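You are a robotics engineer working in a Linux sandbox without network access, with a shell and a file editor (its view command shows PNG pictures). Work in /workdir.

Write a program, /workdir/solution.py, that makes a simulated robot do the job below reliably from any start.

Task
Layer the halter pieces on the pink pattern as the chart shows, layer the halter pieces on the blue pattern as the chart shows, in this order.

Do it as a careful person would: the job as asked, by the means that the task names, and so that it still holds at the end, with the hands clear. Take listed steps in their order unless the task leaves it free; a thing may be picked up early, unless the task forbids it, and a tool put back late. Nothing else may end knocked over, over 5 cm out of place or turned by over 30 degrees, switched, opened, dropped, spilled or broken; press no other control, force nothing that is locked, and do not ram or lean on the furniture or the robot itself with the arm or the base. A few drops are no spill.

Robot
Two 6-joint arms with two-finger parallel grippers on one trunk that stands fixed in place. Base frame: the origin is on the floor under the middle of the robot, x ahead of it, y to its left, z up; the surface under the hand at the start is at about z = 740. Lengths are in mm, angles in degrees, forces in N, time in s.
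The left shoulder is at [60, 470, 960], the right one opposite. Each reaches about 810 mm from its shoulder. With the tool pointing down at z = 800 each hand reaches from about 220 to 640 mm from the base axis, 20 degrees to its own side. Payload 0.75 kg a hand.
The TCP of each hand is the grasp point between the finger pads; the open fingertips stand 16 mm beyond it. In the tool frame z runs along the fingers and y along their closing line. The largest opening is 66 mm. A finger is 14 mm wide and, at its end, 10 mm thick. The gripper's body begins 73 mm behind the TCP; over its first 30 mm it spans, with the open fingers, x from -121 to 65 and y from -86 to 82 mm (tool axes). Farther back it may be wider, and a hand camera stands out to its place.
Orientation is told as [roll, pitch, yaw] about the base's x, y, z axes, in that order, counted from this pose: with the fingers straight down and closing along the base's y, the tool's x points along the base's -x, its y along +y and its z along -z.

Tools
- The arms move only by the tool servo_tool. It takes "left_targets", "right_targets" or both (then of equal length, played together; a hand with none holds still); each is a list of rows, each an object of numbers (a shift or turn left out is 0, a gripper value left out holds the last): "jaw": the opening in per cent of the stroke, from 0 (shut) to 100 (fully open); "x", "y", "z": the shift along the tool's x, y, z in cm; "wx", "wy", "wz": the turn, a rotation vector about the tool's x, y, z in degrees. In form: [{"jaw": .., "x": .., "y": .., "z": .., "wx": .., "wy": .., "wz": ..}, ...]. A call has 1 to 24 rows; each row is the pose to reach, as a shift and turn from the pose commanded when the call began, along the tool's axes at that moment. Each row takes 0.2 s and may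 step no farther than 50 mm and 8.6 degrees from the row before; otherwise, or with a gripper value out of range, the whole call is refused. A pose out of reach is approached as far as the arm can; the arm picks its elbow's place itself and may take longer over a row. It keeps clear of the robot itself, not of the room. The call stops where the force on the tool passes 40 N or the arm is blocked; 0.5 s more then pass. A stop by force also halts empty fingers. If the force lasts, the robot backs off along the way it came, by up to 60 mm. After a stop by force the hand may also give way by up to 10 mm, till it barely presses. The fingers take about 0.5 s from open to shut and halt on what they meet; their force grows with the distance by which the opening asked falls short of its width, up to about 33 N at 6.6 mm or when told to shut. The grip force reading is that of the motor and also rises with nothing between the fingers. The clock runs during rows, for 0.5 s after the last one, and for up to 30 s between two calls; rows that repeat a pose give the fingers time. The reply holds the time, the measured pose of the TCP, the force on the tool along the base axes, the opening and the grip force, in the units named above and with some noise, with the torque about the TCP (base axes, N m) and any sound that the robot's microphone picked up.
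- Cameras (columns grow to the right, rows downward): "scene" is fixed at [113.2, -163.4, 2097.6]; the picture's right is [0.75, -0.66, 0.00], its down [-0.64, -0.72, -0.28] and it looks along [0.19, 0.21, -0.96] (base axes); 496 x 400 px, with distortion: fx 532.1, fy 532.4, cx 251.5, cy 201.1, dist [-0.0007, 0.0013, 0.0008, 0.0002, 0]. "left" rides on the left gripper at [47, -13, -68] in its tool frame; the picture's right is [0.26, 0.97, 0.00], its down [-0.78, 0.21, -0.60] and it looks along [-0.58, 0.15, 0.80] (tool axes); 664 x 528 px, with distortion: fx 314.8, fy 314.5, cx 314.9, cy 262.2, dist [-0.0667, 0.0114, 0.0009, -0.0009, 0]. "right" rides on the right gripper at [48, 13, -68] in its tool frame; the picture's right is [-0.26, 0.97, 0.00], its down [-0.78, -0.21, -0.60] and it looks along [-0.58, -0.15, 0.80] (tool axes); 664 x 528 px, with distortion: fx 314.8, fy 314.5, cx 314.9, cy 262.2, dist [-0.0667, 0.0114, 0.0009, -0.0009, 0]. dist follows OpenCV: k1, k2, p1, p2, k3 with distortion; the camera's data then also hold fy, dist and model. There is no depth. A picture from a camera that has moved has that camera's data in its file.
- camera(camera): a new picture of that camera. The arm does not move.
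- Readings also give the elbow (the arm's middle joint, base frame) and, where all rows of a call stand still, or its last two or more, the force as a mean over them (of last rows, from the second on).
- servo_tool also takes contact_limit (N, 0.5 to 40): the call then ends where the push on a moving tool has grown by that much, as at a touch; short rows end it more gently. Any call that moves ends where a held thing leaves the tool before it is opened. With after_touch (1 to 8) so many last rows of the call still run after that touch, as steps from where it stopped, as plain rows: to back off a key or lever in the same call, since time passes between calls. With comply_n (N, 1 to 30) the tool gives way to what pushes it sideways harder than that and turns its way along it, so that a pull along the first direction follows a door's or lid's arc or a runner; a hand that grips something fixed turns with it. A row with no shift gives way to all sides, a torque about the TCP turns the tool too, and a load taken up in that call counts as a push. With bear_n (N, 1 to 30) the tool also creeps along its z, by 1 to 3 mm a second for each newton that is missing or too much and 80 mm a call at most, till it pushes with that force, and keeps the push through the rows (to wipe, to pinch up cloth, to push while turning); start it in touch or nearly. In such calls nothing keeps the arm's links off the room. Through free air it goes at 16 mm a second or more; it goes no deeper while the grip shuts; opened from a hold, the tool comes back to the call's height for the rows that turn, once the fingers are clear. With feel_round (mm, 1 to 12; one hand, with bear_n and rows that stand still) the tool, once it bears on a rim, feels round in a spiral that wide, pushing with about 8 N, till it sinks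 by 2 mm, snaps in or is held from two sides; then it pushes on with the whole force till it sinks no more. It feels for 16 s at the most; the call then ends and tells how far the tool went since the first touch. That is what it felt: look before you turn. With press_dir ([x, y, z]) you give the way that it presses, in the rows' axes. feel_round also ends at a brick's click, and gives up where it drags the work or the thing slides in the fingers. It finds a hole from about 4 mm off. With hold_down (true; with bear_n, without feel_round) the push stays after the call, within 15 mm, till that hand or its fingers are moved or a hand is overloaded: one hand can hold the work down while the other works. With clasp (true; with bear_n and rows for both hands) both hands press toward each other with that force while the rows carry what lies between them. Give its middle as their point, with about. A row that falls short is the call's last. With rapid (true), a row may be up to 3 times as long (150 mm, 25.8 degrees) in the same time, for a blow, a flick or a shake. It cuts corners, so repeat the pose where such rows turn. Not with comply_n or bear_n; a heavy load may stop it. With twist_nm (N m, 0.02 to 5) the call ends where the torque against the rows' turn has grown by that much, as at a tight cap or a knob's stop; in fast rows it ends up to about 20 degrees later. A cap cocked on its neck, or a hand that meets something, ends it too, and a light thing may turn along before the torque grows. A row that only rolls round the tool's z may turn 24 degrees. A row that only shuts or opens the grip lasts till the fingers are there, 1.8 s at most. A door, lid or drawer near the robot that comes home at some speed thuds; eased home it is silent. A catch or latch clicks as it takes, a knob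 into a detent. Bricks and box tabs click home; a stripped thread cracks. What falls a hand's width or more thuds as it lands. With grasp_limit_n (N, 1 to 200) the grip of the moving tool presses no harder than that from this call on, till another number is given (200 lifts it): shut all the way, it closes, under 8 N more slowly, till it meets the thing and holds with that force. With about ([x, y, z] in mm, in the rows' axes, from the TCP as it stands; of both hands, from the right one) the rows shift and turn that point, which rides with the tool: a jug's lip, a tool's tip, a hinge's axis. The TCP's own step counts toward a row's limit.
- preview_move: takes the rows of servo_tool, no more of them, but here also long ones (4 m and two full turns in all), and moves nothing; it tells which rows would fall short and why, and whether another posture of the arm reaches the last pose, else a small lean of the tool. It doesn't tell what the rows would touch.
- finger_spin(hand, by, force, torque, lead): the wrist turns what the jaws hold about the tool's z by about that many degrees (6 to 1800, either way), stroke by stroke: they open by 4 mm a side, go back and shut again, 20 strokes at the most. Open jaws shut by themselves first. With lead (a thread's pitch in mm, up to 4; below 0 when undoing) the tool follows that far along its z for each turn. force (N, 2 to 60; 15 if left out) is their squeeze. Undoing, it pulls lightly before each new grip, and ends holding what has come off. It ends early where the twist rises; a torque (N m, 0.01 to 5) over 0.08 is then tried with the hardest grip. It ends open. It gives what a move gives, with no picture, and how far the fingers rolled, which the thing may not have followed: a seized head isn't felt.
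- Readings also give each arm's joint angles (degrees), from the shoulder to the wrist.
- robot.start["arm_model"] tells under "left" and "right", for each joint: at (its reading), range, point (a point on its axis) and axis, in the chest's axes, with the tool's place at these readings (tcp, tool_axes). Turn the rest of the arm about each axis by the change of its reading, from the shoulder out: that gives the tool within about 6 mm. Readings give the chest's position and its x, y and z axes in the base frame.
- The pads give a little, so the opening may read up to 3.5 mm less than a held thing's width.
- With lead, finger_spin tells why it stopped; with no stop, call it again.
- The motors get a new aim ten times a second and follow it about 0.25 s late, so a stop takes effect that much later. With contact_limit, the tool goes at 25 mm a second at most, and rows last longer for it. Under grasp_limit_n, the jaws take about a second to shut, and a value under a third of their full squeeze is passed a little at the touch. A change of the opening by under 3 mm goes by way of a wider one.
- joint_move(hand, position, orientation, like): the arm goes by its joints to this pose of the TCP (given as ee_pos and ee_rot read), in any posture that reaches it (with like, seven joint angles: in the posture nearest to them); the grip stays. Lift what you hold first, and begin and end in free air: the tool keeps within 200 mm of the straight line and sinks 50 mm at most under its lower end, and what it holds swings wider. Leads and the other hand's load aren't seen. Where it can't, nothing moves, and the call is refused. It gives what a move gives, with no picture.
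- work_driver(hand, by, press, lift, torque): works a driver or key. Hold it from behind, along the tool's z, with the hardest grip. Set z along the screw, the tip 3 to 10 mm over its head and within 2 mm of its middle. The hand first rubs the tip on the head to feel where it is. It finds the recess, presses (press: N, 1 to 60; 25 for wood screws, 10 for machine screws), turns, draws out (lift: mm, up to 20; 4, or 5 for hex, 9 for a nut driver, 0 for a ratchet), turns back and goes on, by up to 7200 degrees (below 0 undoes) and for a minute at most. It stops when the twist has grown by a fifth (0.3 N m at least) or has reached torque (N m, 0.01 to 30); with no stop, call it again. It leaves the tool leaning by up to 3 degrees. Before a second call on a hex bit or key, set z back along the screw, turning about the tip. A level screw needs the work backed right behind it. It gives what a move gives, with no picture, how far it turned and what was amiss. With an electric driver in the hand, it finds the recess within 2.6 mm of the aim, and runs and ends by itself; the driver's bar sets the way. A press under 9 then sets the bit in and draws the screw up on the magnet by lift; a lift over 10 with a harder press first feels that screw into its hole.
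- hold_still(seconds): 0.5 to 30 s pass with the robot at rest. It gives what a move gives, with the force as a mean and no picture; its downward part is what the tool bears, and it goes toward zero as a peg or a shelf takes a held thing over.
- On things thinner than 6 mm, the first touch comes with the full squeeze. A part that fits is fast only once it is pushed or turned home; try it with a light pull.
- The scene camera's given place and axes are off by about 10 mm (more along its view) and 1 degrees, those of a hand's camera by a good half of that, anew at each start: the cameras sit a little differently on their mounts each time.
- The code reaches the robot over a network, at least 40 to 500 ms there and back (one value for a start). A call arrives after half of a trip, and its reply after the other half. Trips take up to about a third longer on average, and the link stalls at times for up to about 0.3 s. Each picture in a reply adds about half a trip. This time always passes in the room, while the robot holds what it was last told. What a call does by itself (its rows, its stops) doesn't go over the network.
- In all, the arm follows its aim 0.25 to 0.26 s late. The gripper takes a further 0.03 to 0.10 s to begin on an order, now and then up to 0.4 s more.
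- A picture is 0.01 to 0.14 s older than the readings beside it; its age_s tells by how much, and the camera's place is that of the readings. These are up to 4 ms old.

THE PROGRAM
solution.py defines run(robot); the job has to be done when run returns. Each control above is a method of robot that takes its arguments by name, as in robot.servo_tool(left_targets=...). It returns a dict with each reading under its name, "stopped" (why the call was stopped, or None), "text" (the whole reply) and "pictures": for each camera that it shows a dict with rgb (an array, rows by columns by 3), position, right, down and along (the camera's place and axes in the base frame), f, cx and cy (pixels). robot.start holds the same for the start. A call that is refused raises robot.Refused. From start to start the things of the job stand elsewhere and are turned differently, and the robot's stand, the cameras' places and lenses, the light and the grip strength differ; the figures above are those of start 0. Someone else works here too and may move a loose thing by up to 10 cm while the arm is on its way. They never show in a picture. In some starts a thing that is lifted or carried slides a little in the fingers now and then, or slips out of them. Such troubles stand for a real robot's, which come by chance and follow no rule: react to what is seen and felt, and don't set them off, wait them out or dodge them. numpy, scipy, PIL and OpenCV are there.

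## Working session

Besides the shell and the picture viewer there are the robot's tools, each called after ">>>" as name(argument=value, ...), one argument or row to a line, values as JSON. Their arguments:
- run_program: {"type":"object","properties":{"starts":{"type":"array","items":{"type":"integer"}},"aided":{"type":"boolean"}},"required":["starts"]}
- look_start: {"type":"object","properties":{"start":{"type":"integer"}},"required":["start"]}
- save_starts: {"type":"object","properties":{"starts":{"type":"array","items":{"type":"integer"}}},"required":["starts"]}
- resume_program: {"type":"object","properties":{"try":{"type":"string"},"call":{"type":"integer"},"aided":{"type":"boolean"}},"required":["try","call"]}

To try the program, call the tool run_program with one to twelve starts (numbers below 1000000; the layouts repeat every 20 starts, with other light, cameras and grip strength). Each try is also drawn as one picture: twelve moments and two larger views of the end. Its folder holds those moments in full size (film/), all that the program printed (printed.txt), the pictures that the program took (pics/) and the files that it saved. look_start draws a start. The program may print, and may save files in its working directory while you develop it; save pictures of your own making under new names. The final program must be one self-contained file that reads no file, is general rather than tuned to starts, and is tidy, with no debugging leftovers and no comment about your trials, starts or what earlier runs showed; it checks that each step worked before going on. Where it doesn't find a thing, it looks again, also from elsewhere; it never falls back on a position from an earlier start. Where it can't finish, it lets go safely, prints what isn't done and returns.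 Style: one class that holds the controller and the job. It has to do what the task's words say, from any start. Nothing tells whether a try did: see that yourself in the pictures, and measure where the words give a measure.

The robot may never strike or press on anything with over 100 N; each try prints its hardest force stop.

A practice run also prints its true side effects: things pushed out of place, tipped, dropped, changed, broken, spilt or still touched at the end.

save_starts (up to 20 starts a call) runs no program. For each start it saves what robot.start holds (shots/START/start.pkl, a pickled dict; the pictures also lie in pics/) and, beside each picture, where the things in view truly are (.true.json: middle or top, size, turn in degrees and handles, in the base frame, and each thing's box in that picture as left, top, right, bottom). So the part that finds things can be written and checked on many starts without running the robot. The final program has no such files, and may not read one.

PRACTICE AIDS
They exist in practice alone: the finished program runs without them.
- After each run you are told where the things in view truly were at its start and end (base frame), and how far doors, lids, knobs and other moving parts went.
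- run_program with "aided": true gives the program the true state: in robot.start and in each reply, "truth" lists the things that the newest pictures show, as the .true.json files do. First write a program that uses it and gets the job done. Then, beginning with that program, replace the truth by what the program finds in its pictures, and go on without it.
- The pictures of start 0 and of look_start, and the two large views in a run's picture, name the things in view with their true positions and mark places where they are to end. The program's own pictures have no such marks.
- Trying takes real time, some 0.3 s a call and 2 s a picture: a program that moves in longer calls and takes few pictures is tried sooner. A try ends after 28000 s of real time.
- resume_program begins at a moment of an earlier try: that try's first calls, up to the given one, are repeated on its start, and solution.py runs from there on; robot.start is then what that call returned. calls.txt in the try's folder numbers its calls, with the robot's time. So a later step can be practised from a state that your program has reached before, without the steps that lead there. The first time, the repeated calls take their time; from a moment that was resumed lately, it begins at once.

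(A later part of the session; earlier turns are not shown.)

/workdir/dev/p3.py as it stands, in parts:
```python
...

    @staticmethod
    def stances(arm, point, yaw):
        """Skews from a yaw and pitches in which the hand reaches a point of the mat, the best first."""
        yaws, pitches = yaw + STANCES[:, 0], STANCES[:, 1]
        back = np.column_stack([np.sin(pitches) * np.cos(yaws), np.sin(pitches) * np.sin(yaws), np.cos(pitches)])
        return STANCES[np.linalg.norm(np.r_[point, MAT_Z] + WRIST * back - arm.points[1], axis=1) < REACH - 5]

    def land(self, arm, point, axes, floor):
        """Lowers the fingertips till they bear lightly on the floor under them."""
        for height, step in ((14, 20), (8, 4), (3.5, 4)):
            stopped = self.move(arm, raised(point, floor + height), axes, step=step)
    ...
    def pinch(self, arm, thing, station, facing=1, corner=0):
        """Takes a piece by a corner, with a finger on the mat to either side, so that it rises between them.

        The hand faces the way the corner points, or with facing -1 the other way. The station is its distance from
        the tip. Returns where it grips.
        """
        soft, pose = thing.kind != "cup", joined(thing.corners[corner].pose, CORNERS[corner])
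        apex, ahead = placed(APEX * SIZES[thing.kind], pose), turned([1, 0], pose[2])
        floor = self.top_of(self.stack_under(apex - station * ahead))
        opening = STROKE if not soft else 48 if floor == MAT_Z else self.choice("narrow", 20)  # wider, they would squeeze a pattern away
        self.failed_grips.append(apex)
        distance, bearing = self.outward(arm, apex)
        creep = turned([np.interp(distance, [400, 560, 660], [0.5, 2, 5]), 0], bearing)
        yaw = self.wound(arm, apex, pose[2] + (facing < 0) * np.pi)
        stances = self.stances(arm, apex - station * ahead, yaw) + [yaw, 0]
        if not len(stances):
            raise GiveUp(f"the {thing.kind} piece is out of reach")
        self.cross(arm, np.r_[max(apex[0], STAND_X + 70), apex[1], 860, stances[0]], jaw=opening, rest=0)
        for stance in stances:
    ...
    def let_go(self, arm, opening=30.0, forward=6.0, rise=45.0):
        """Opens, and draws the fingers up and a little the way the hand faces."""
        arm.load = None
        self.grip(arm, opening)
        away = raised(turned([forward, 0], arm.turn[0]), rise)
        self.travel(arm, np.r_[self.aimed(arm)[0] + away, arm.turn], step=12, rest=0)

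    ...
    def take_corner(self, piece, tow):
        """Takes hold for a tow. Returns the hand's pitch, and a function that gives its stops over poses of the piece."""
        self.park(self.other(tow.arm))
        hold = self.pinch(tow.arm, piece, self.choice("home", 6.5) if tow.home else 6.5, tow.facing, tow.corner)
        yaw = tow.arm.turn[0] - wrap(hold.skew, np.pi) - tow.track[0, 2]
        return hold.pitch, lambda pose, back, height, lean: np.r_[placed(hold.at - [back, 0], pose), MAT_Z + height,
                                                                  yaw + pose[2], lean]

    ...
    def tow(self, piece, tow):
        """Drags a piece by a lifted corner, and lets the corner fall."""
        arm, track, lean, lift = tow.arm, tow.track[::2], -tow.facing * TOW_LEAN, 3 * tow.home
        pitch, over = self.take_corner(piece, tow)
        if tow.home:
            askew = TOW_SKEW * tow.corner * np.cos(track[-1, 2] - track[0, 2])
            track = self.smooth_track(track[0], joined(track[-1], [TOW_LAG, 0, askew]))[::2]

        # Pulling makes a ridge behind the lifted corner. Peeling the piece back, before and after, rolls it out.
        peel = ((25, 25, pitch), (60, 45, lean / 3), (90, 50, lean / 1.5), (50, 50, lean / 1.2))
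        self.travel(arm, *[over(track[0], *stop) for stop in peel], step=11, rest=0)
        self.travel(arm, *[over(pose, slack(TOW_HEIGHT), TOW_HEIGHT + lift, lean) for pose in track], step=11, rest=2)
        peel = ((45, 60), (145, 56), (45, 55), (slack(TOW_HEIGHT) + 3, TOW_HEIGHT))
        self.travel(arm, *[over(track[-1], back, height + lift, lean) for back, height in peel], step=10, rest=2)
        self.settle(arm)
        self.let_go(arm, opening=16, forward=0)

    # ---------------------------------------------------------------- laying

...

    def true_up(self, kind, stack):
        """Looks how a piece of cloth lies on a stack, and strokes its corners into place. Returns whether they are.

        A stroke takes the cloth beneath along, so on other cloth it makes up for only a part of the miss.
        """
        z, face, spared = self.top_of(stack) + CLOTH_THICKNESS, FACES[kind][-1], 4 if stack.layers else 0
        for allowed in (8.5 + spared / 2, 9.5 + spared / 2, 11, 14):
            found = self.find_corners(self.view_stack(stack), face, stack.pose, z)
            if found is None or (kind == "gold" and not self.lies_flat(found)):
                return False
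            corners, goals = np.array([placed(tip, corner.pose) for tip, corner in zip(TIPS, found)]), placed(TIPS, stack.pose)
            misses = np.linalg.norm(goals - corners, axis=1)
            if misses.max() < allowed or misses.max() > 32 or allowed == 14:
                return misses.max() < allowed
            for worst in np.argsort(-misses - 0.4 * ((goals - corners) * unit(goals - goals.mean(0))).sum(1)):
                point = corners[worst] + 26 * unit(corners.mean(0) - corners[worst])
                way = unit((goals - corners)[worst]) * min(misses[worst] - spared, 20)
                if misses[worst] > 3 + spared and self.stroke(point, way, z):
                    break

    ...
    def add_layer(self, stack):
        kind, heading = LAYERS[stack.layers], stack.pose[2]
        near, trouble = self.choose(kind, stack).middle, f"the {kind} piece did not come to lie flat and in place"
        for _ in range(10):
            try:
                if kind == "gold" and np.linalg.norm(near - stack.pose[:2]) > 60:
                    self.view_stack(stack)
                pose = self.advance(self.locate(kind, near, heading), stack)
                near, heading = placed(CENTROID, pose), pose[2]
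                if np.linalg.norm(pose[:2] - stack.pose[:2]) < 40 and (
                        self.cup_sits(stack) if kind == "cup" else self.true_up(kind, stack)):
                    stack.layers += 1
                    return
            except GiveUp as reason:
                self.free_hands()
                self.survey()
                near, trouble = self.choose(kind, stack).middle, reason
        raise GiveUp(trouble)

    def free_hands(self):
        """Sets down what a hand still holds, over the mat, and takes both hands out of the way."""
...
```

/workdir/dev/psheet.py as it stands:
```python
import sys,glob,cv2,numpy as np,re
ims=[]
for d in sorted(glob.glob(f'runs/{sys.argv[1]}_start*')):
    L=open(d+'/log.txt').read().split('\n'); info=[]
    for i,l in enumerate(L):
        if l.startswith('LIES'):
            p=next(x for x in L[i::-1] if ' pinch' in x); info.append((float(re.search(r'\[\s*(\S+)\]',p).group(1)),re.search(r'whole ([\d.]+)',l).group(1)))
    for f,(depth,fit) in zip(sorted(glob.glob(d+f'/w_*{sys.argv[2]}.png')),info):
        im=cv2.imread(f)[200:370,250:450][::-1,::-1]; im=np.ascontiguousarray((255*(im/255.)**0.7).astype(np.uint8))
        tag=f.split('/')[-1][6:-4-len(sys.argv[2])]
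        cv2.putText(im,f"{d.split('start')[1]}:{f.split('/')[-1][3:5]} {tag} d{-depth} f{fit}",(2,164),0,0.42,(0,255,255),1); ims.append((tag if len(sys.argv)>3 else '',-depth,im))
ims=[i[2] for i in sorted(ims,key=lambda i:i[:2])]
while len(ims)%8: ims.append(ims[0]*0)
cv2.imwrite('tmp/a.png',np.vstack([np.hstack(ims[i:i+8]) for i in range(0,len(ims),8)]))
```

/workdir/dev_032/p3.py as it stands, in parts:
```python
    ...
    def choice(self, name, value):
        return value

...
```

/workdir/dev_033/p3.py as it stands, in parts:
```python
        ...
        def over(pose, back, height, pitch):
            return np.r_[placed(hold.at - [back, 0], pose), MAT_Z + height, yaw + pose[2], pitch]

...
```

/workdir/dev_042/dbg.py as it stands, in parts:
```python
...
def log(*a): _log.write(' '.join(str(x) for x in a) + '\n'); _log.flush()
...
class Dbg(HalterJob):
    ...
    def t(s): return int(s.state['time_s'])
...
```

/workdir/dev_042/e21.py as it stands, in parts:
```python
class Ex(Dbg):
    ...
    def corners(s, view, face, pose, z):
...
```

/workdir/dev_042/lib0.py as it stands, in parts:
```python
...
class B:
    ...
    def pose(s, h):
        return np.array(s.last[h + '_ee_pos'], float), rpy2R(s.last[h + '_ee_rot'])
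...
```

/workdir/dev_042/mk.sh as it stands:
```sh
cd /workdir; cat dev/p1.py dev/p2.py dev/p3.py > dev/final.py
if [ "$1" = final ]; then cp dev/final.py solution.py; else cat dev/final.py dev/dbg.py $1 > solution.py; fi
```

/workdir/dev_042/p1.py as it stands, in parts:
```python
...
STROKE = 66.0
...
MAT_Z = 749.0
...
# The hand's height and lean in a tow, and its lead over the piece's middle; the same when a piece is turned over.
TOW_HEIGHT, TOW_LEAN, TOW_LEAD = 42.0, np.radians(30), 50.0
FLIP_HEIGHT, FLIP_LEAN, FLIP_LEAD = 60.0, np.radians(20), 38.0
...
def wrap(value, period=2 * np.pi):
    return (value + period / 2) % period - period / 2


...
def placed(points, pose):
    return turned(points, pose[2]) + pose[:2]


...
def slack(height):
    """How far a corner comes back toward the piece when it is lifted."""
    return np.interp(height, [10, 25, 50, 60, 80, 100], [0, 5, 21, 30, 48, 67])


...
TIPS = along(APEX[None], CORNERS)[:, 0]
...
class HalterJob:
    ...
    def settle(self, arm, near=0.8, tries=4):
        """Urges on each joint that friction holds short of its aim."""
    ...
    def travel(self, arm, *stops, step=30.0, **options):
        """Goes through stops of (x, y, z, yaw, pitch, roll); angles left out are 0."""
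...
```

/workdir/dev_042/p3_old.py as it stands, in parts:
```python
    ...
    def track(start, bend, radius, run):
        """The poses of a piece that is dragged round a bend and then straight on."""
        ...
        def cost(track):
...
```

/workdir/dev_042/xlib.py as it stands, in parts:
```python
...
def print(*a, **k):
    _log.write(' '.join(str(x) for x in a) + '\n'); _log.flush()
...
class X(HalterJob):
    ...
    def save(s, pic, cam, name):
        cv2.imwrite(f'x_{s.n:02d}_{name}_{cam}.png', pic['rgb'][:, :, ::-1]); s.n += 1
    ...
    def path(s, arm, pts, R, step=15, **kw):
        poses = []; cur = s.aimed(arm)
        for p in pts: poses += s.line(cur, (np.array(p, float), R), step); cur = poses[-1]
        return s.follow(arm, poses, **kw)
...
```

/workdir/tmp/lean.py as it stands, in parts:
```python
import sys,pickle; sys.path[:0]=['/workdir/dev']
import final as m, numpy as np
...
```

>>> run_program(
  starts=[21,23,24,26,8,9,10,11,13,14,17,18],
)

```text
start 21: the program ran to its end; ended at 384 s after 219 calls; force stops 2, the hardest at 45 N; side effects: none; picture: runs/044_start21/film.png
truly, at the start (base frame, mm): gold piece middle [330.0, 316.0, 750.0]; gold piece middle [505.0, -30.0, 750.0]; mesh piece middle [471.0, 143.0, 750.0]; mesh piece middle [294.0, -376.0, 750.0]; lining piece middle [295.0, -30.0, 750.0]; lining piece middle [470.0, -203.0, 750.0]; triangle cup middle [476.0, 316.0, 763.0]; triangle cup middle [476.0, -376.0, 763.0]; pink pattern middle [312.0, 143.0, 751.0], turned -90.0 degrees; blue pattern middle [312.0, -203.0, 751.0], turned -90.0 degrees; green work board middle [400.0, -30.0, 744.0], turned -90.0 degrees; black thumb nut middle [715.0, -290.0, 1175.0], turned -90.0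 degrees; black thumb nut middle [715.0, -230.0, 1175.0], turned -90.0 degrees; chart middle [754.0, -207.0, 873.0], turned -85.0 degrees; winder bed middle [760.0, -30.0, 1200.0], turned -90.0 degrees
truly, at the end (base frame, mm): gold piece middle [297.0, 139.0, 754.0]; gold piece middle [505.0, -30.0, 750.0]; mesh piece middle [471.0, 143.0, 750.0]; mesh piece middle [294.0, -376.0, 750.0]; lining piece middle [295.0, -30.0, 750.0]; lining piece middle [471.0, -203.0, 750.0]; triangle cup middle [476.0, 316.0, 763.0]; triangle cup middle [476.0, -376.0, 763.0]; pink pattern middle [312.0, 143.0, 751.0], turned -90.0 degrees; blue pattern middle [312.0, -203.0, 751.0], turned -90.0 degrees; green work board middle [400.0, -30.0, 744.0], turned -90.0 degrees; skirt on a hanger middle [548.0, -775.0, 1092.0], turned -178.0 degrees

start 23: the program ran to its end; ended at 399 s after 227 calls; force stops 3, the hardest at 40 N; side effects: none; picture: runs/044_start23/film.png
truly, at the start (base frame, mm): gold piece middle [330.0, 316.0, 750.0]; gold piece middle [505.0, -30.0, 750.0]; mesh piece middle [471.0, 143.0, 750.0]; mesh piece middle [294.0, -376.0, 750.0]; lining piece middle [295.0, -30.0, 750.0]; lining piece middle [470.0, -203.0, 750.0]; triangle cup middle [476.0, 316.0, 763.0]; triangle cup middle [476.0, -376.0, 763.0]; pink pattern middle [312.0, 143.0, 751.0], turned -90.0 degrees; blue pattern middle [312.0, -203.0, 751.0], turned -90.0 degrees; green work board middle [400.0, -30.0, 744.0], turned -90.0 degrees; black thumb nut middle [715.0, -230.0, 1175.0], turned -90.0 degrees; black thumb nut middle [715.0, -290.0, 1175.0], turned -90.0 degrees
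truly, at the end (base frame, mm): gold piece middle [290.0, 145.0, 755.0]; gold piece middle [505.0, -30.0, 750.0]; mesh piece middle [471.0, 143.0, 750.0]; mesh piece middle [294.0, -376.0, 750.0]; lining piece middle [295.0, -30.0, 750.0]; lining piece middle [471.0, -203.0, 750.0]; triangle cup middle [476.0, 316.0, 763.0]; triangle cup middle [476.0, -376.0, 763.0]; pink pattern middle [311.0, 144.0, 751.0], turned -89.0 degrees; blue pattern middle [312.0, -203.0, 751.0], turned -90.0 degrees; green work board middle [400.0, -30.0, 744.0], turned -90.0 degrees; skirt on a hanger middle [548.0, -775.0, 1092.0], turned -178.0 degrees

start 24: the program ran to its end; ended at 474 s after 206 calls; force stops 3, the hardest at 40 N; side effects: none; picture: runs/044_start24/film.png
truly, at the start (base frame, mm): gold piece middle [330.0, 316.0, 750.0]; gold piece middle [505.0, -30.0, 750.0]; mesh piece middle [471.0, 143.0, 750.0]; mesh piece middle [294.0, -376.0, 750.0]; lining piece middle [295.0, -30.0, 750.0]; lining piece middle [470.0, -203.0, 750.0]; triangle cup middle [476.0, 316.0, 763.0]; triangle cup middle [476.0, -376.0, 763.0]; pink pattern middle [312.0, 143.0, 751.0], turned -90.0 degrees; blue pattern middle [312.0, -203.0, 751.0], turned -90.0 degrees; green work board middle [400.0, -30.0, 744.0], turned -90.0 degrees; black thumb nut middle [715.0, -230.0, 1175.0], turned -90.0 degrees; chart middle [740.0, -207.0, 873.0], turned -94.0 degrees
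truly, at the end (base frame, mm): gold piece middle [296.0, 140.0, 754.0]; gold piece middle [505.0, -30.0, 750.0]; mesh piece middle [471.0, 143.0, 750.0]; mesh piece middle [294.0, -376.0, 750.0]; lining piece middle [295.0, -30.0, 750.0]; lining piece middle [471.0, -203.0, 750.0]; triangle cup middle [476.0, 316.0, 763.0]; triangle cup middle [476.0, -376.0, 763.0]; pink pattern middle [312.0, 143.0, 751.0], turned -90.0 degrees; blue pattern middle [312.0, -203.0, 751.0], turned -90.0 degrees; green work board middle [400.0, -30.0, 744.0], turned -90.0 degrees; skirt on a hanger middle [548.0, -775.0, 1092.0], turned -178.0 degrees

start 26: the program ran to its end; ended at 451 s after 248 calls; force stops 4, the hardest at 40 N; side effects: none; picture: runs/044_start26/film.png
truly, at the start (base frame, mm): gold piece middle [330.0, 316.0, 750.0]; gold piece middle [505.0, -30.0, 750.0]; mesh piece middle [471.0, 143.0, 750.0]; mesh piece middle [294.0, -376.0, 750.0]; lining piece middle [295.0, -30.0, 750.0]; lining piece middle [470.0, -203.0, 750.0]; triangle cup middle [476.0, 316.0, 763.0]; triangle cup middle [476.0, -376.0, 763.0]; pink pattern middle [312.0, 143.0, 751.0], turned -90.0 degrees; blue pattern middle [312.0, -203.0, 751.0], turned -90.0 degrees; green work board middle [400.0, -30.0, 744.0], turned -90.0 degrees; empty bobbin middle [715.0, 150.0, 1175.0], turned -90.0 degrees; brass thumb nut middle [715.0, 205.0, 1175.0], turned -90.0 degrees; tension spring middle [715.0, 260.0, 1177.0], turned -90.0 degrees; spool cap middle [715.0, 315.0, 1175.0], turned -90.0 degrees; bronze washer middle [778.0, 150.0, 1178.0], turned -90.0 degrees
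truly, at the end (base frame, mm): gold piece middle [294.0, 146.0, 754.0]; gold piece middle [505.0, -30.0, 750.0]; mesh piece middle [471.0, 143.0, 750.0]; mesh piece middle [294.0, -376.0, 750.0]; lining piece middle [295.0, -30.0, 750.0]; lining piece middle [471.0, -203.0, 750.0]; triangle cup middle [476.0, 316.0, 763.0]; triangle cup middle [476.0, -376.0, 763.0]; pink pattern middle [312.0, 142.0, 751.0], turned -90.0 degrees; blue pattern middle [312.0, -203.0, 751.0], turned -90.0 degrees; green work board middle [400.0, -30.0, 744.0], turned -90.0 degrees; skirt on a hanger middle [548.0, -775.0, 1092.0], turned -178.0 degrees

start 8: the program ran to its end; ended at 394 s after 217 calls; force stops 2, the hardest at 40 N; side effects: none; picture: runs/044_start8/film.png
truly, at the start (base frame, mm): gold piece middle [329.0, 316.0, 750.0]; gold piece middle [505.0, -30.0, 750.0]; mesh piece middle [471.0, 143.0, 750.0]; mesh piece middle [295.0, -376.0, 750.0]; lining piece middle [295.0, -30.0, 750.0]; lining piece middle [471.0, -203.0, 750.0]; triangle cup middle [476.0, 316.0, 763.0]; triangle cup middle [476.0, -376.0, 763.0]; pink pattern middle [312.0, 143.0, 751.0], turned -90.0 degrees; blue pattern middle [312.0, -203.0, 751.0], turned -90.0 degrees; green work board middle [400.0, -30.0, 744.0], turned -90.0 degrees; empty bobbin middle [715.0, 150.0, 1175.0], turned -90.0 degrees; brass thumb nut middle [715.0, 205.0, 1175.0], turned -90.0 degrees; black thumb nut middle [715.0, -230.0, 1175.0], turned -90.0 degrees; tension spring middle [715.0, 260.0, 1177.0], turned -90.0 degrees; black thumb nut middle [715.0, -290.0, 1175.0], turned -90.0 degrees
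truly, at the end (base frame, mm): gold piece middle [301.0, 137.0, 755.0]; gold piece middle [505.0, -30.0, 750.0]; mesh piece middle [471.0, 143.0, 750.0]; mesh piece middle [295.0, -376.0, 750.0]; lining piece middle [295.0, -30.0, 750.0]; lining piece middle [471.0, -203.0, 750.0]; triangle cup middle [476.0, 316.0, 763.0]; triangle cup middle [476.0, -376.0, 763.0]; pink pattern middle [312.0, 143.0, 751.0], turned -90.0 degrees; blue pattern middle [312.0, -203.0, 751.0], turned -90.0 degrees; green work board middle [400.0, -30.0, 744.0], turned -90.0 degrees; skirt on a hanger middle [548.0, -775.0, 1092.0], turned -178.0 degrees

start 9: the program ran to its end; ended at 403 s after 212 calls; force stops 3, the hardest at 40 N; side effects: none; picture: runs/044_start9/film.png
truly, at the start (base frame, mm): gold piece middle [330.0, 316.0, 750.0]; gold piece middle [505.0, -30.0, 750.0]; mesh piece middle [471.0, 143.0, 750.0]; mesh piece middle [294.0, -376.0, 750.0]; lining piece middle [295.0, -30.0, 750.0]; lining piece middle [470.0, -203.0, 750.0]; triangle cup middle [476.0, 316.0, 763.0]; triangle cup middle [476.0, -376.0, 763.0]; pink pattern middle [312.0, 143.0, 751.0], turned -90.0 degrees; blue pattern middle [312.0, -203.0, 751.0], turned -90.0 degrees; green work board middle [400.0, -30.0, 744.0], turned -90.0 degrees; empty bobbin middle [715.0, 150.0, 1175.0], turned -90.0 degrees
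truly, at the end (base frame, mm): gold piece middle [301.0, 141.0, 754.0]; gold piece middle [505.0, -30.0, 750.0]; mesh piece middle [471.0, 143.0, 750.0]; mesh piece middle [294.0, -376.0, 750.0]; lining piece middle [295.0, -30.0, 750.0]; lining piece middle [471.0, -203.0, 750.0]; triangle cup middle [476.0, 316.0, 763.0]; triangle cup middle [476.0, -376.0, 763.0]; pink pattern middle [313.0, 141.0, 751.0], turned -90.0 degrees; blue pattern middle [312.0, -203.0, 751.0], turned -90.0 degrees; green work board middle [400.0, -30.0, 744.0], turned -90.0 degrees; skirt on a hanger middle [548.0, -775.0, 1092.0], turned -178.0 degrees

start 10: the program ran to its end; ended at 380 s after 205 calls; force stops 3, the hardest at 40 N; side effects: none; picture: runs/044_start10/film.png
truly, at the start (base frame, mm): gold piece middle [330.0, 316.0, 750.0]; gold piece middle [505.0, -30.0, 750.0]; mesh piece middle [471.0, 143.0, 750.0]; mesh piece middle [294.0, -376.0, 750.0]; lining piece middle [295.0, -30.0, 750.0]; lining piece middle [470.0, -203.0, 750.0]; triangle cup middle [476.0, 316.0, 763.0]; triangle cup middle [476.0, -376.0, 763.0]; pink pattern middle [312.0, 143.0, 751.0], turned -90.0 degrees; blue pattern middle [312.0, -203.0, 751.0], turned -90.0 degrees; green work board middle [400.0, -30.0, 744.0], turned -90.0 degrees; empty bobbin middle [715.0, 150.0, 1175.0], turned -90.0 degrees; brass thumb nut middle [715.0, 205.0, 1175.0], turned -90.0 degrees; chart middle [723.0, -211.0, 873.0], turned -88.0 degrees
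truly, at the end (base frame, mm): gold piece middle [296.0, 142.0, 754.0]; gold piece middle [505.0, -30.0, 750.0]; mesh piece middle [471.0, 143.0, 750.0]; mesh piece middle [294.0, -376.0, 750.0]; lining piece middle [295.0, -30.0, 750.0]; lining piece middle [471.0, -203.0, 750.0]; triangle cup middle [476.0, 316.0, 763.0]; triangle cup middle [476.0, -376.0, 763.0]; pink pattern middle [312.0, 143.0, 751.0], turned -90.0 degrees; blue pattern middle [312.0, -203.0, 751.0], turned -90.0 degrees; green work board middle [400.0, -30.0, 744.0], turned -90.0 degrees; skirt on a hanger middle [548.0, -775.0, 1092.0], turned -178.0 degrees

start 11: the program ran to its end; ended at 419 s after 221 calls; force stops 3, the hardest at 40 N; side effects: none; picture: runs/044_start11/film.png
truly, at the start (base frame, mm): gold piece middle [330.0, 316.0, 750.0]; gold piece middle [505.0, -30.0, 750.0]; mesh piece middle [471.0, 143.0, 750.0]; mesh piece middle [294.0, -376.0, 750.0]; lining piece middle [295.0, -30.0, 750.0]; lining piece middle [470.0, -203.0, 750.0]; triangle cup middle [476.0, 316.0, 763.0]; triangle cup middle [476.0, -376.0, 763.0]; pink pattern middle [312.0, 143.0, 751.0], turned -90.0 degrees; blue pattern middle [312.0, -203.0, 751.0], turned -90.0 degrees; green work board middle [400.0, -30.0, 744.0], turned -90.0 degrees; black thumb nut middle [715.0, -230.0, 1175.0], turned -90.0 degrees
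truly, at the end (base frame, mm): gold piece middle [300.0, 141.0, 755.0]; gold piece middle [505.0, -30.0, 750.0]; mesh piece middle [471.0, 143.0, 750.0]; mesh piece middle [294.0, -376.0, 750.0]; lining piece middle [295.0, -30.0, 750.0]; lining piece middle [471.0, -203.0, 750.0]; triangle cup middle [476.0, 316.0, 763.0]; triangle cup middle [476.0, -376.0, 763.0]; pink pattern middle [312.0, 143.0, 751.0], turned -90.0 degrees; blue pattern middle [312.0, -203.0, 751.0], turned -90.0 degrees; green work board middle [400.0, -30.0, 744.0], turned -90.0 degrees; skirt on a hanger middle [548.0, -775.0, 1092.0], turned -178.0 degrees

start 13: the program ran to its end; ended at 388 s after 207 calls; force stops 4, the hardest at 51 N; side effects: none; picture: runs/044_start13/film.png
truly, at the start (base frame, mm): gold piece middle [330.0, 316.0, 750.0]; gold piece middle [505.0, -30.0, 750.0]; mesh piece middle [471.0, 143.0, 750.0]; mesh piece middle [294.0, -376.0, 750.0]; lining piece middle [295.0, -30.0, 750.0]; lining piece middle [470.0, -203.0, 750.0]; triangle cup middle [476.0, 316.0, 763.0]; triangle cup middle [476.0, -376.0, 763.0]; pink pattern middle [312.0, 143.0, 751.0], turned -90.0 degrees; blue pattern middle [312.0, -203.0, 751.0], turned -90.0 degrees; green work board middle [400.0, -30.0, 744.0], turned -90.0 degrees
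truly, at the end (base frame, mm): gold piece middle [294.0, 145.0, 754.0]; gold piece middle [505.0, -30.0, 750.0]; mesh piece middle [471.0, 143.0, 750.0]; mesh piece middle [294.0, -376.0, 750.0]; lining piece middle [295.0, -30.0, 750.0]; lining piece middle [471.0, -203.0, 750.0]; triangle cup middle [476.0, 316.0, 763.0]; triangle cup middle [476.0, -376.0, 763.0]; pink pattern middle [312.0, 142.0, 751.0], turned -90.0 degrees; blue pattern middle [312.0, -203.0, 751.0], turned -90.0 degrees; green work board middle [400.0, -30.0, 744.0], turned -90.0 degrees; skirt on a hanger middle [548.0, -775.0, 1092.0], turned -178.0 degrees

start 14: the program ran to its end; ended at 466 s after 249 calls; force stops 3, the hardest at 40 N; side effects: none; picture: runs/044_start14/film.png
truly, at the start (base frame, mm): gold piece middle [329.0, 316.0, 750.0]; gold piece middle [505.0, -30.0, 750.0]; mesh piece middle [471.0, 143.0, 750.0]; mesh piece middle [295.0, -376.0, 750.0]; lining piece middle [295.0, -30.0, 750.0]; lining piece middle [471.0, -203.0, 750.0]; triangle cup middle [476.0, 316.0, 763.0]; triangle cup middle [476.0, -376.0, 763.0]; pink pattern middle [312.0, 143.0, 751.0], turned -90.0 degrees; blue pattern middle [312.0, -203.0, 751.0], turned -90.0 degrees; green work board middle [400.0, -30.0, 744.0], turned -90.0 degrees; black thumb nut middle [715.0, -230.0, 1175.0], turned -90.0 degrees; black thumb nut middle [715.0, -290.0, 1175.0], turned -90.0 degrees
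truly, at the end (base frame, mm): gold piece middle [304.0, 338.0, 756.0]; gold piece middle [505.0, -30.0, 750.0]; mesh piece middle [471.0, 143.0, 750.0]; mesh piece middle [295.0, -376.0, 750.0]; lining piece middle [295.0, -30.0, 750.0]; lining piece middle [471.0, -203.0, 750.0]; triangle cup middle [476.0, 316.0, 763.0]; triangle cup middle [476.0, -376.0, 763.0]; pink pattern middle [311.0, 131.0, 751.0], turned -88.0 degrees; blue pattern middle [312.0, -203.0, 751.0], turned -90.0 degrees; green work board middle [400.0, -30.0, 744.0], turned -90.0 degrees; skirt on a hanger middle [548.0, -775.0, 1092.0], turned -178.0 degrees

start 17: the program ran to its end; ended at 472 s after 258 calls; force stops 3, the hardest at 47 N; side effects: none; picture: runs/044_start17/film.png
truly, at the start (base frame, mm): gold piece middle [329.0, 316.0, 750.0]; gold piece middle [505.0, -30.0, 750.0]; mesh piece middle [471.0, 143.0, 750.0]; mesh piece middle [295.0, -376.0, 750.0]; lining piece middle [295.0, -30.0, 750.0]; lining piece middle [471.0, -203.0, 750.0]; triangle cup middle [476.0, 316.0, 763.0]; triangle cup middle [476.0, -376.0, 763.0]; pink pattern middle [312.0, 143.0, 751.0], turned -90.0 degrees; blue pattern middle [312.0, -203.0, 751.0], turned -90.0 degrees; green work board middle [400.0, -30.0, 744.0], turned -90.0 degrees; chart middle [743.0, -188.0, 873.0], turned -83.0 degrees
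truly, at the end (base frame, mm): gold piece middle [296.0, 141.0, 754.0]; gold piece middle [505.0, -30.0, 750.0]; mesh piece middle [471.0, 143.0, 750.0]; mesh piece middle [295.0, -376.0, 750.0]; lining piece middle [295.0, -30.0, 750.0]; lining piece middle [471.0, -203.0, 750.0]; triangle cup middle [478.0, 315.0, 763.0]; triangle cup middle [476.0, -376.0, 763.0]; pink pattern middle [312.0, 143.0, 751.0], turned -90.0 degrees; blue pattern middle [312.0, -203.0, 751.0], turned -90.0 degrees; green work board middle [400.0, -30.0, 744.0], turned -90.0 degrees; skirt on a hanger middle [548.0, -775.0, 1092.0], turned -178.0 degrees

start 18: the program ran to its end; ended at 470 s after 250 calls; force stops 3, the hardest at 40 N; side effects: none; picture: runs/044_start18/film.png
truly, at the start (base frame, mm): gold piece middle [330.0, 316.0, 750.0]; gold piece middle [505.0, -30.0, 750.0]; mesh piece middle [471.0, 143.0, 750.0]; mesh piece middle [294.0, -376.0, 750.0]; lining piece middle [295.0, -30.0, 750.0]; lining piece middle [470.0, -203.0, 750.0]; triangle cup middle [476.0, 316.0, 763.0]; triangle cup middle [476.0, -376.0, 763.0]; pink pattern middle [312.0, 143.0, 751.0], turned -90.0 degrees; blue pattern middle [312.0, -203.0, 751.0], turned -90.0 degrees; green work board middle [400.0, -30.0, 744.0], turned -90.0 degrees; black thumb nut middle [715.0, -230.0, 1175.0], turned -90.0 degrees
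truly, at the end (base frame, mm): gold piece middle [312.0, 360.0, 750.0]; gold piece middle [506.0, -30.0, 750.0]; mesh piece middle [471.0, 143.0, 750.0]; mesh piece middle [294.0, -376.0, 750.0]; lining piece middle [295.0, -30.0, 750.0]; lining piece middle [471.0, -203.0, 750.0]; triangle cup middle [476.0, 316.0, 763.0]; triangle cup middle [476.0, -376.0, 763.0]; pink pattern middle [310.0, 143.0, 751.0], turned -90.0 degrees; blue pattern middle [312.0, -203.0, 751.0], turned -90.0 degrees; green work board middle [400.0, -30.0, 744.0], turned -90.0 degrees; skirt on a hanger middle [548.0, -775.0, 1092.0], turned -178.0 degrees
```

```bash
cd /workdir; cat > dev/xsum.sh <<'E'
for d in runs/$1_start*; do echo "== ${d##*start}"; grep -v "see pink\|survey\|see glitter.*fit 0.[89]" $d/log.txt | sed 's/ pitch 0.0 skew -\?0.0//; s/ lands . stops .//; s/ rim [0-9.]*//; s/<run_path>.//; s/ top [0-9]*//; s/ corner//; s/ cost.*//; s/ f whole//; s/\], \[/|/g; s/\[\[//; s/\]\]//; s/  */ /g; s/ choice / /; s/ true .*pic/ pic/; s/ facing//; s/LIES pink plain/LIES/; s/see plain l \[.*\] [^ ]* fit/see/; s/ t[0-9]* pic/ p/; s/ h [-0-9.]* o [0-9.]* [-+0-9.]*\// o/; s/^ home 9.0//; s/^ narrow 18/ N/; s/ tow / /' | cut -c1-110 | tr '\n' ';' | sed 's/; see/\n see/g; s/;;/;/g'; echo; done
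E
sh dev/xsum.sh 044; python dev/psheet.py 044 peel 1
```

```text
== 10
 flip l 0 -1 bend 48.0; pinch l [-7.9] o1.7
 see 0.96 p 5; home l -1 1 bend -41.4; end R; pinch l [-7.7] o1.4;LIES 0, 4|2, 3|2, 6 0.76 0.94 ptp 0.8 pic 11
 see 0.95 p 12; shift l 0 1 bend 108.0; shift P; pinch l [-5.3] o1.9
 see 0.90 p 16; home l -1 1 bend -106.7; end R; pinch l [-7.9] o1.5;LIES 2, -6|10, 4|1, 7 0.72 0.94 ptp 1.5 pic 22
 see 0.90 p 23; shift l 0 1 bend 108.0; shift P; pinch l [-3.6] o1.8
 see 0.83 p 27; home l -1 1 bend -108.2; end P; pinch l [-9.8] o1.8;LIES -1, -4|4, 0|1, 3 0.68 0.97 ptp 1.6 pic 32;
== 11
 flip l 0 -1 bend 48.0; pinch l [-6.3] o1.6
 see 0.97 p 5; home l -1 1 bend -47.2; end Q; pinch l [-8.5] o1.8;LIES -2, -1|2, 1|-1, 3 0.76 0.97 ptp 1.4 pic 11
 see 0.95 p 12; shift l 0 1 bend 108.0; shift A; pinch l [-4.4] o1.8
 see 0.86 p 16; home l -1 1 bend -107.9; end Q; pinch l [-7.8] o1.8;LIES -3, -3|0, -2|0, 1 0.72 0.97 ptp 1.1 pic 22
 see 0.92 p 23; shift l 0 1 bend 108.0; shift A; pinch l [-4.7] o1.9
 see 0.84 p 27; home l -1 1 bend -109.6; end R; pinch l [-8.] o1.6;LIES 3, -13|14, 3|1, 6 0.73 0.93 ptp 1.8 pic 33;
== 13
 flip l 0 -1 bend 48.0; GRIPSTOP stopped in row 1 (left hand): the force on the tool passed its limit at 51 N (the readings are from ; pinch l [-7.1] o1.7
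 see 0.98 p 5; home l -1 1 bend -50.5; end P; pinch l [-9.7] o1.4;LIES -2, 2|-1, -1|3, 2 0.69 0.96 ptp 1.8 pic 10
 see 0.95 p 11; shift l 0 1 bend 108.0; shift P; pinch l [-3.3] o1.7
 see 0.88 p 15; home l -1 1 bend -110.0; end R; pinch l [-9.4] o1.4;LIES 3, 5|3, 0|9, 3 0.71 0.94 ptp 2.2 pic 21
 see 0.92 p 22; shift l 0 1 bend 96.0; shift P; pinch l [-3.2] o2.0
 see 0.87 p 26; home l -1 1 bend -103.1; end Q; pinch l [-10.] o1.7;LIES -2, 3|-1, 1|3, 4 0.68 0.92 ptp 3.0 pic 32;
== 14
 flip l 0 -1 bend 48.0; pinch l [-5.9] o1.5
 see 0.98 p 5; home l -1 1 bend -46.5; end R; pinch l [-11.4] o1.2;LIES -2, 1|1, 3|-1, 5 0.74 0.96 ptp 1.1 pic 11
 see 0.91 p 12; shift l 0 1 bend 96.0; shift A; pinch l [-5.3] o1.6
 see 0.90 p 16; home l -1 1 bend -93.1; end R; pinch l [-7.] o1.8;LIES 0, -22|14, -4|-6, 1 0.73 0.86 ptp 0.9 pic 22
 see 0.89 p 23; shift l 0 1 bend 108.0; shift A; pinch l [-5.4] o1.2; stack moved [ -1.4 -12.2] 1.5 0.85
 see 0.85 p 27; shift l 1 1 bend -24.0; shift P; pinch l [-5.2] o1.4; s -3, -2|10, 1|0, 0 [0.91, 0.68, 0.99]
 see 0.52 p 31; shift l 0 1 bend 0.0; shift P; pinch l [-8.] o1.5;
== 17
 flip l 0 -1 bend 48.0; GRIPSTOP stopped in row 1 (left hand): the force on the tool passed its limit at 47 N (the readings are from ; pinch l [-7.3] o2.0
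 see 0.87 p 5; home l -1 1 bend -54.9; end Q; pinch l [-5.5] o1.6;LIES 0, 8|-3, 0|6, 3 0.77 0.98 ptp 1.4 pic 11
 see 0.95 p 12; shift l 1 -1 bend -60.0; shift P; there [-1.1 1.6] f 0.79 0.79; pinch l [-5.1] o1.9; s -1, 0|-2, -2|1, 1 [0.97, 0.4, 0.96]
 see 0.53 p 16; shift l 0 1 bend 0.0; shift P; pinch l [-5.1] o1.5
 see 0.90 p 20; home l -1 1 bend 58.4; end Q; pinch l [-7.6] o1.4;LIES -2, 3|-2, -3|3, 1 0.67 0.97 ptp 0.9 pic 26
 see 0.91 p 27; shift l 0 1 bend 96.0; shift A; pinch l [-5.2] o1.6
 see 0.89 p 31; home l -1 1 bend -100.5; end Q; pinch l [-8.8] o1.4;LIES -1, -1|0, -4|3, -1 0.68 0.97 ptp 1.0 pic 37;
== 18
 flip l 0 -1 bend 48.0; pinch l [-5.] o2.2
 see 0.97 p 5; home l -1 1 bend -47.7; end R; pinch l [-9.1] o1.7;LIES -2, 2|0, 0|1, 3 0.69 0.94 ptp 0.9 pic 11
 see 0.93 p 12; shift l 0 1 bend 108.0; shift A; pinch l [-5.5] o2.2
 see 0.94 p 16; home l -1 1 bend -107.2; end R; pinch l [-6.3] o1.8;LIES 2, -10|10, 0|-1, 4 0.71 0.95 ptp 1.3 pic 22
 see 0.82 p 23; shift l 0 1 bend 108.0; shift A; nopinch -3.9/1.7 29.7;TROUBLE GiveUp: the fingers got no firm hold of the gold piece
 see 0.83 p 26; shift l 0 1 bend 108.0; shift A; pinch l [-8.7] o1.7
 see 0.75 p 30; shift l 1 1 bend -24.0; shift A; pinch l [-6.6] o1.7;
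== 21
 flip l 0 -1 bend 48.0; GRIPSTOP stopped in row 1 (left hand): the force on the tool passed its limit at 45 N (the readings are from ; pinch l [-7.] o1.5
 see 0.98 p 5; home l -1 1 bend -45.3; end Q; pinch l [-9.7] o1.4;LIES -5, 2|-5, 1|-2, 4 0.72 0.93 ptp 0.7 pic 11
 see 0.90 p 12; shift l 0 1 bend 96.0; shift P; pinch l [-5.8] o2.2
 see 0.89 p 16; home l -1 1 bend -95.8; end P; pinch l [-9.8] o1.7;LIES -2, -1|3, 2|0, 5 0.68 0.93 ptp 1.0 pic 21
 see 0.91 p 22; shift l 0 1 bend 96.0; shift A; pinch l [-6.] o1.8
 see 0.82 p 26; home l -1 1 bend -93.9; end Q; pinch l [-8.8] o1.5;LIES 1, -7|4, -5|4, -3 0.74 0.92 ptp 1.2 pic 32;
== 23
 flip l 0 -1 bend 48.0; pinch l [-5.9] o2.0
 see 0.94 p 5; home l -1 1 bend -50.8; end P; pinch l [-7.9] o1.3;LIES 0, -2|5, 3|1, 6 0.74 0.92 ptp 1.3 pic 10
 see 0.89 p 11; shift l 0 1 bend 108.0; shift A; pinch l [-7.3] o1.7
 see 0.89 p 15; home l -1 1 bend -104.5; end R; pinch l [-10.3] o1.3;LIES 6, -11|14, 1|4, 4 0.74 0.89 ptp 2.3 pic 21
 see 0.83 p 22; shift l 0 1 bend 108.0; shift A; pinch l [-6.9] o2.7
 see 0.88 p 26; home l -1 1 bend -100.1; end R; pinch l [-11.8] o1.6;LIES -6, 6|-9, -2|3, 1 0.73 0.91 ptp 2.1 pic 32;
== 24
 flip l 0 -1 bend 48.0; pinch l [-6.5] o1.8
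 see 0.95 p 5; home l -1 1 bend -51.9; end P; pinch l [-10.7] o1.6;LIES -2, 3|-1, -3|5, 1 0.64 0.92 ptp 1.4 pic 10
 see 0.84 p 11; shift l 0 1 bend 96.0; shift A; pinch l [-4.4] o2.1
 see 0.81 p 15; home l -1 1 bend -97.0; end R; pinch l [-11.3] o1.6;LIES 1, -8|7, -1|1, 2 0.67 0.93 ptp 0.6 pic 21
 see 0.88 p 22; shift l 0 1 bend 108.0; shift P; pinch l [-4.9] o2.1
 see 0.80 p 26; home l -1 1 bend -105.7; end Q; pinch l [-10.8] o1.6;LIES -2, -3|2, -3|3, -1 0.65 0.95 ptp 1.1 pic 32;
== 26
 flip l 0 -1 bend 48.0; pinch l [-5.9] o1.7; s -2, -3|15, 0|0, 0 [0.93, 0.84, 0.99]
 see 0.55 p 5; shift l 0 1 bend 0.0; shift P; pinch l [-6.5] o2.3
 see 0.91 p 8; home l -1 1 bend -61.1; end R; pinch l [-7.4] o1.5;LIES 0, -10|7, -3|0, 3 0.57 0.92 ptp 1.4 pic 14
 see 0.76 p 15; shift l 0 1 bend 108.0; shift P; pinch l [-5.9] o2.2
 see 0.74 p 19; home l -1 1 bend -107.9; end R; pinch l [-9.7] o1.5;LIES 0, -7|6, 0|1, 5 0.58 0.92 ptp 0.6 pic 25
 see 0.79 p 26; shift l 0 1 bend 108.0; shift A; pinch l [-8.3] o2.0
 see 0.74 p 30; home l -1 1 bend -107.9; end P; pinch l [-10.] o1.7;LIES -3, 4|-1, 1|3, 5 0.67 0.88 ptp 1.1 pic 35;
== 8
 flip l 0 -1 bend 48.0; pinch l [-7.2] o2.0
 see 0.97 p 5; home l -1 1 bend -48.3; end R; pinch l [-9.7] o1.6;LIES 1, -5|7, 2|-1, 5 0.75 0.94 ptp 1.1 pic 11
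 see 0.87 p 12; shift l 0 1 bend 108.0; shift A; pinch l [-7.9] o1.7
 see 0.84 p 16; home l -1 1 bend -103.8; end R; pinch l [-8.9] o1.8;LIES 3, 1|5, 1|6, 3 0.77 0.88 ptp 0.9 pic 22
 see 0.92 p 23; shift l 0 1 bend 108.0; shift P; pinch l [-3.7] o2.1
 see 0.85 p 27; home l -1 1 bend -106.8; end P; pinch l [-9.5] o1.8;LIES 4, -16|14, -3|1, 2 0.68 0.88 ptp 0.8 pic 32;
== 9
 flip l 0 -1 bend 48.0; pinch l [-5.2] o1.7
 see 0.97 p 5; home l -1 1 bend -49.6; end R; pinch l [-8.2] o1.6;LIES -1, -3|3, 1|-1, 4 0.68 0.93 ptp 0.8 pic 11
 see 0.90 p 12; shift l 0 1 bend 108.0; shift P; pinch l [-5.3] o1.5
 see 0.88 p 16; home l -1 1 bend -107.4; end Q; pinch l [-8.1] o1.5;LIES 3, -8|9, -1|4, 2 0.73 0.90 ptp 2.2 pic 22
 see 0.86 p 23; shift l 0 1 bend 108.0; shift A; pinch l [-5.1] o1.4; stack moved [ 0.5 -1.9] -0.2 0.85
 see 0.88 p 27; home l -1 1 bend -105.6; end Q; pinch l [-7.1] o1.6;LIES 4, -6|10, 2|4, 3 0.77 0.97 ptp 2.1 pic 33;
```

View /workdir/tmp/a.png

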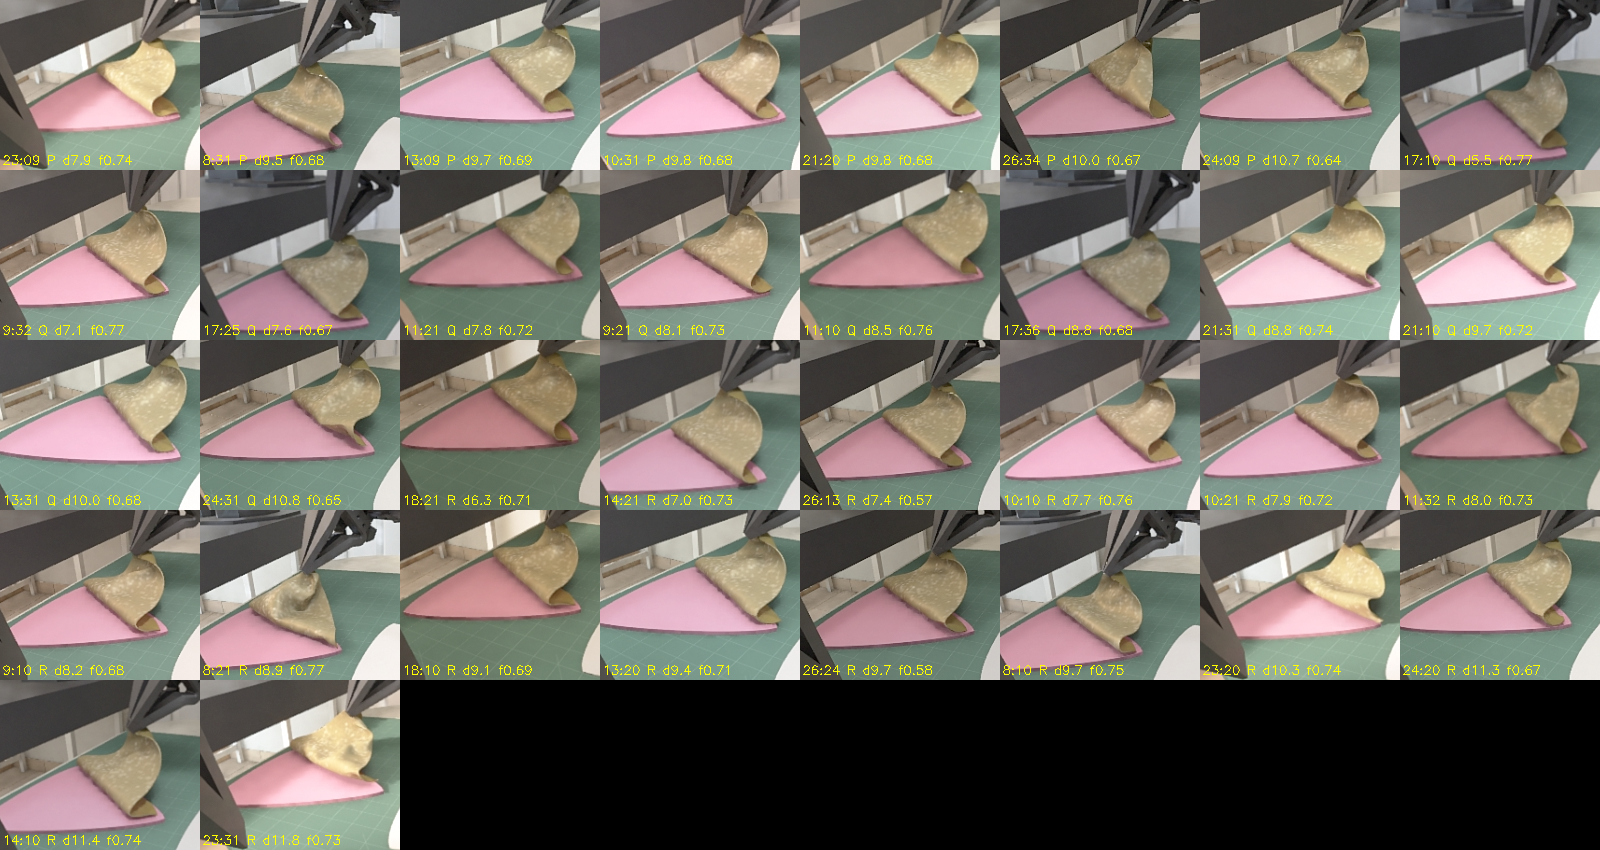

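```bash
cd /workdir; cp -r dev dev_044; python - <<'E'
import sys; sys.path.insert(0,'/workdir/dev'); from ed import F
f=F('p3.py')
f.cut('        # Pulling makes a ridge behind','    # ---------------------------------------------------------------- laying','''        # Pulling arches the piece behind the lifted corner. Peeling it back rolls the arch out, if it is still short.
        peel = ((25, 25, pitch), (60, 45, lean / 3), (90, 50, lean / 1.5), (50, 50, lean / 1.2))
        self.travel(arm, *[over(track[0], *stop) for stop in peel], step=11, rest=0)
        peel = ((45, 60), (145, 56), (45, 55), (slack(TOW_HEIGHT) + 3, TOW_HEIGHT))
        for part in (track[:-1], track[-1:]):
            self.travel(arm, *[over(pose, slack(TOW_HEIGHT), TOW_HEIGHT + lift, lean) for pose in part], step=10, rest=2)
            self.travel(arm, *[over(part[-1], back, height + lift, lean) for back, height in peel], step=10, rest=2)
        self.settle(arm)
        self.let_go(arm, opening=16, forward=0)

''')
f.sub('''        opening = STROKE if not soft else 48 if floor == MAT_Z else self.choice("narrow", 20)  # wider, they would squeeze a pattern away
''','''        opening = STROKE if not soft else 48 if floor == MAT_Z else 18  # fingers beside a pattern would squeeze it away
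''')
f.sub('self.choice("home", 6.5) if tow.home else 6.5','6.5')
f.cut('    @staticmethod\n    def lies_flat','    def true_up','''    @staticmethod
    def lies_flat(corners):
        """Whether all corners of a piece have their shape, and lie and point the way they should to one another."""
        headings = [wrap(corner.pose[2] - corners[0].pose[2]) for corner in corners]
        tips = np.array([placed(tip, corner.pose) for tip, corner in zip(TIPS, corners)])
        sides, whole = (np.linalg.norm(points - np.roll(points, 1, axis=0), axis=1) for points in (tips, TIPS))
        return (min(corner.fit for corner in corners) > 0.62 and np.ptp(headings) < np.radians(7)
                and (whole - sides).max() < 9)

''')
f.sub('''            except GiveUp as reason:
                self.free_hands()''','''            except GiveUp as reason:
                print(f"Looking anew: {reason}.")
                self.free_hands()''')
f.save()
F('p1.py').sub('42.0, np.radians(30), 50.0','42.0, np.radians(35), 50.0').save()
E
sh dev/mk.sh final; grep -n "choice" solution.py; awk 'length>122{print FILENAME": "FNR": "length": "$0}' dev/p1.py dev/p2.py dev/p3.py
python - <<'E'
import glob,re,sys,numpy as np
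sys.path.insert(0,'/workdir'); import solution as m
out=[]
for f in glob.glob('/workdir/runs/04[1-4]_start*/log.txt'):
    for l in open(f):
        k=re.match(r'LIES \w+ plain (\[\[.*\]\]) f whole (\S+) (\S+) ptp (\S+)',l)
        if k:
            t=m.TIPS+np.array(eval(k.group(1))); s=lambda p:np.linalg.norm(p-np.roll(p,1,0),axis=1)
            if float(k.group(3))>0.62 and float(k.group(4))<7: out.append((round((s(m.TIPS)-s(t)).max(),1),k.group(2),f.split('/')[3]))
print(len(out),sorted(out)[-14:])
E
```

```text
dev/p1.py: 214: 123:             name=hand, home=np.radians(model["at"])[JOINTS], limits=np.radians(model["range"] + np.array([2, -2]))[JOINTS],
dev/p2.py: 80: 124:             score = np.sqrt(change) * likeness[:, :-16] * np.clip(1.3 - likeness[:, 16:] / (likeness[:, :-16] + 0.01), 0, 1)
dev/p2.py: 222: 132:         shift = max(shifts, key=lambda way: (np.roll(tones, np.rint(way / PLAN_CELL).astype(int), (0, 1)) == self.plan)[both].sum())
dev/p3.py: 51: 127:         found = self.fit_outline(view, thing.face, size, pose, lambda *_: floor + CLOTH_THICKNESS, (14, 7, 3, 2, 2), (tip, 60))
dev/p3.py: 220: 128:             for bend, radius, run in itertools.product(np.radians(np.arange(-108, 109, 12)), (70, 140, 280), range(0, 280, 20)):
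dev/p3.py: 303: 124:             return self.fit_outline(view, stack.colour, SIZES[stack.colour], pose, self.rim_height(view), (6, 4, 2.5, 2, 2))
dev/p3.py: 309: 132:         if found.fit > 0.3 and self.worst_miss(found.pose, stack.pose) > (2 if found.fit > 0.85 else 5 if found.fit > 0.45 else 10):
dev/p3.py: 427: 124:         """Rolls a hand over, sets the side of one fingertip lightly on a piece, and slides it. Returns whether it could."""
dev/p3.py: 433: 128:             at = raised(point, floor) - self.leaned(arm, raised(point, floor), 0, 0, roll) @ [0, side * (STROKE / 2 + 10), -1.2]
dev/p3.py: 484: 127:             corners, goals = np.array([placed(tip, corner.pose) for tip, corner in zip(TIPS, found)]), placed(TIPS, stack.pose)
dev/p3.py: 583: 129:             print(f"Not done on the {colour} pattern: {', '.join(missing)}." if missing else f"The {colour} pattern is layered.")
113 [(np.float64(5.8), '0.67', '044_start26'), (np.float64(5.9), '0.63', '042_start82'), (np.float64(6.0), '0.61', '041_start63'), (np.float64(6.1), '0.58', '044_start26'), (np.float64(6.1), '0.73', '044_start11'), (np.float64(6.3), '0.57', '043_start1'), (np.float64(6.3), '0.62', '043_start9'), (np.float64(6.3), '0.63', '041_start63'), (np.float64(6.7), '0.64', '043_start17'), (np.float64(6.7), '0.65', '043_start8'), (np.float64(7.3), '0.64', '043_start1'), (np.float64(7.6), '0.59', '043_start13'), (np.float64(7.6), '0.62', '043_start17'), (np.float64(13.0), '0.50', '043_start8')]
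```

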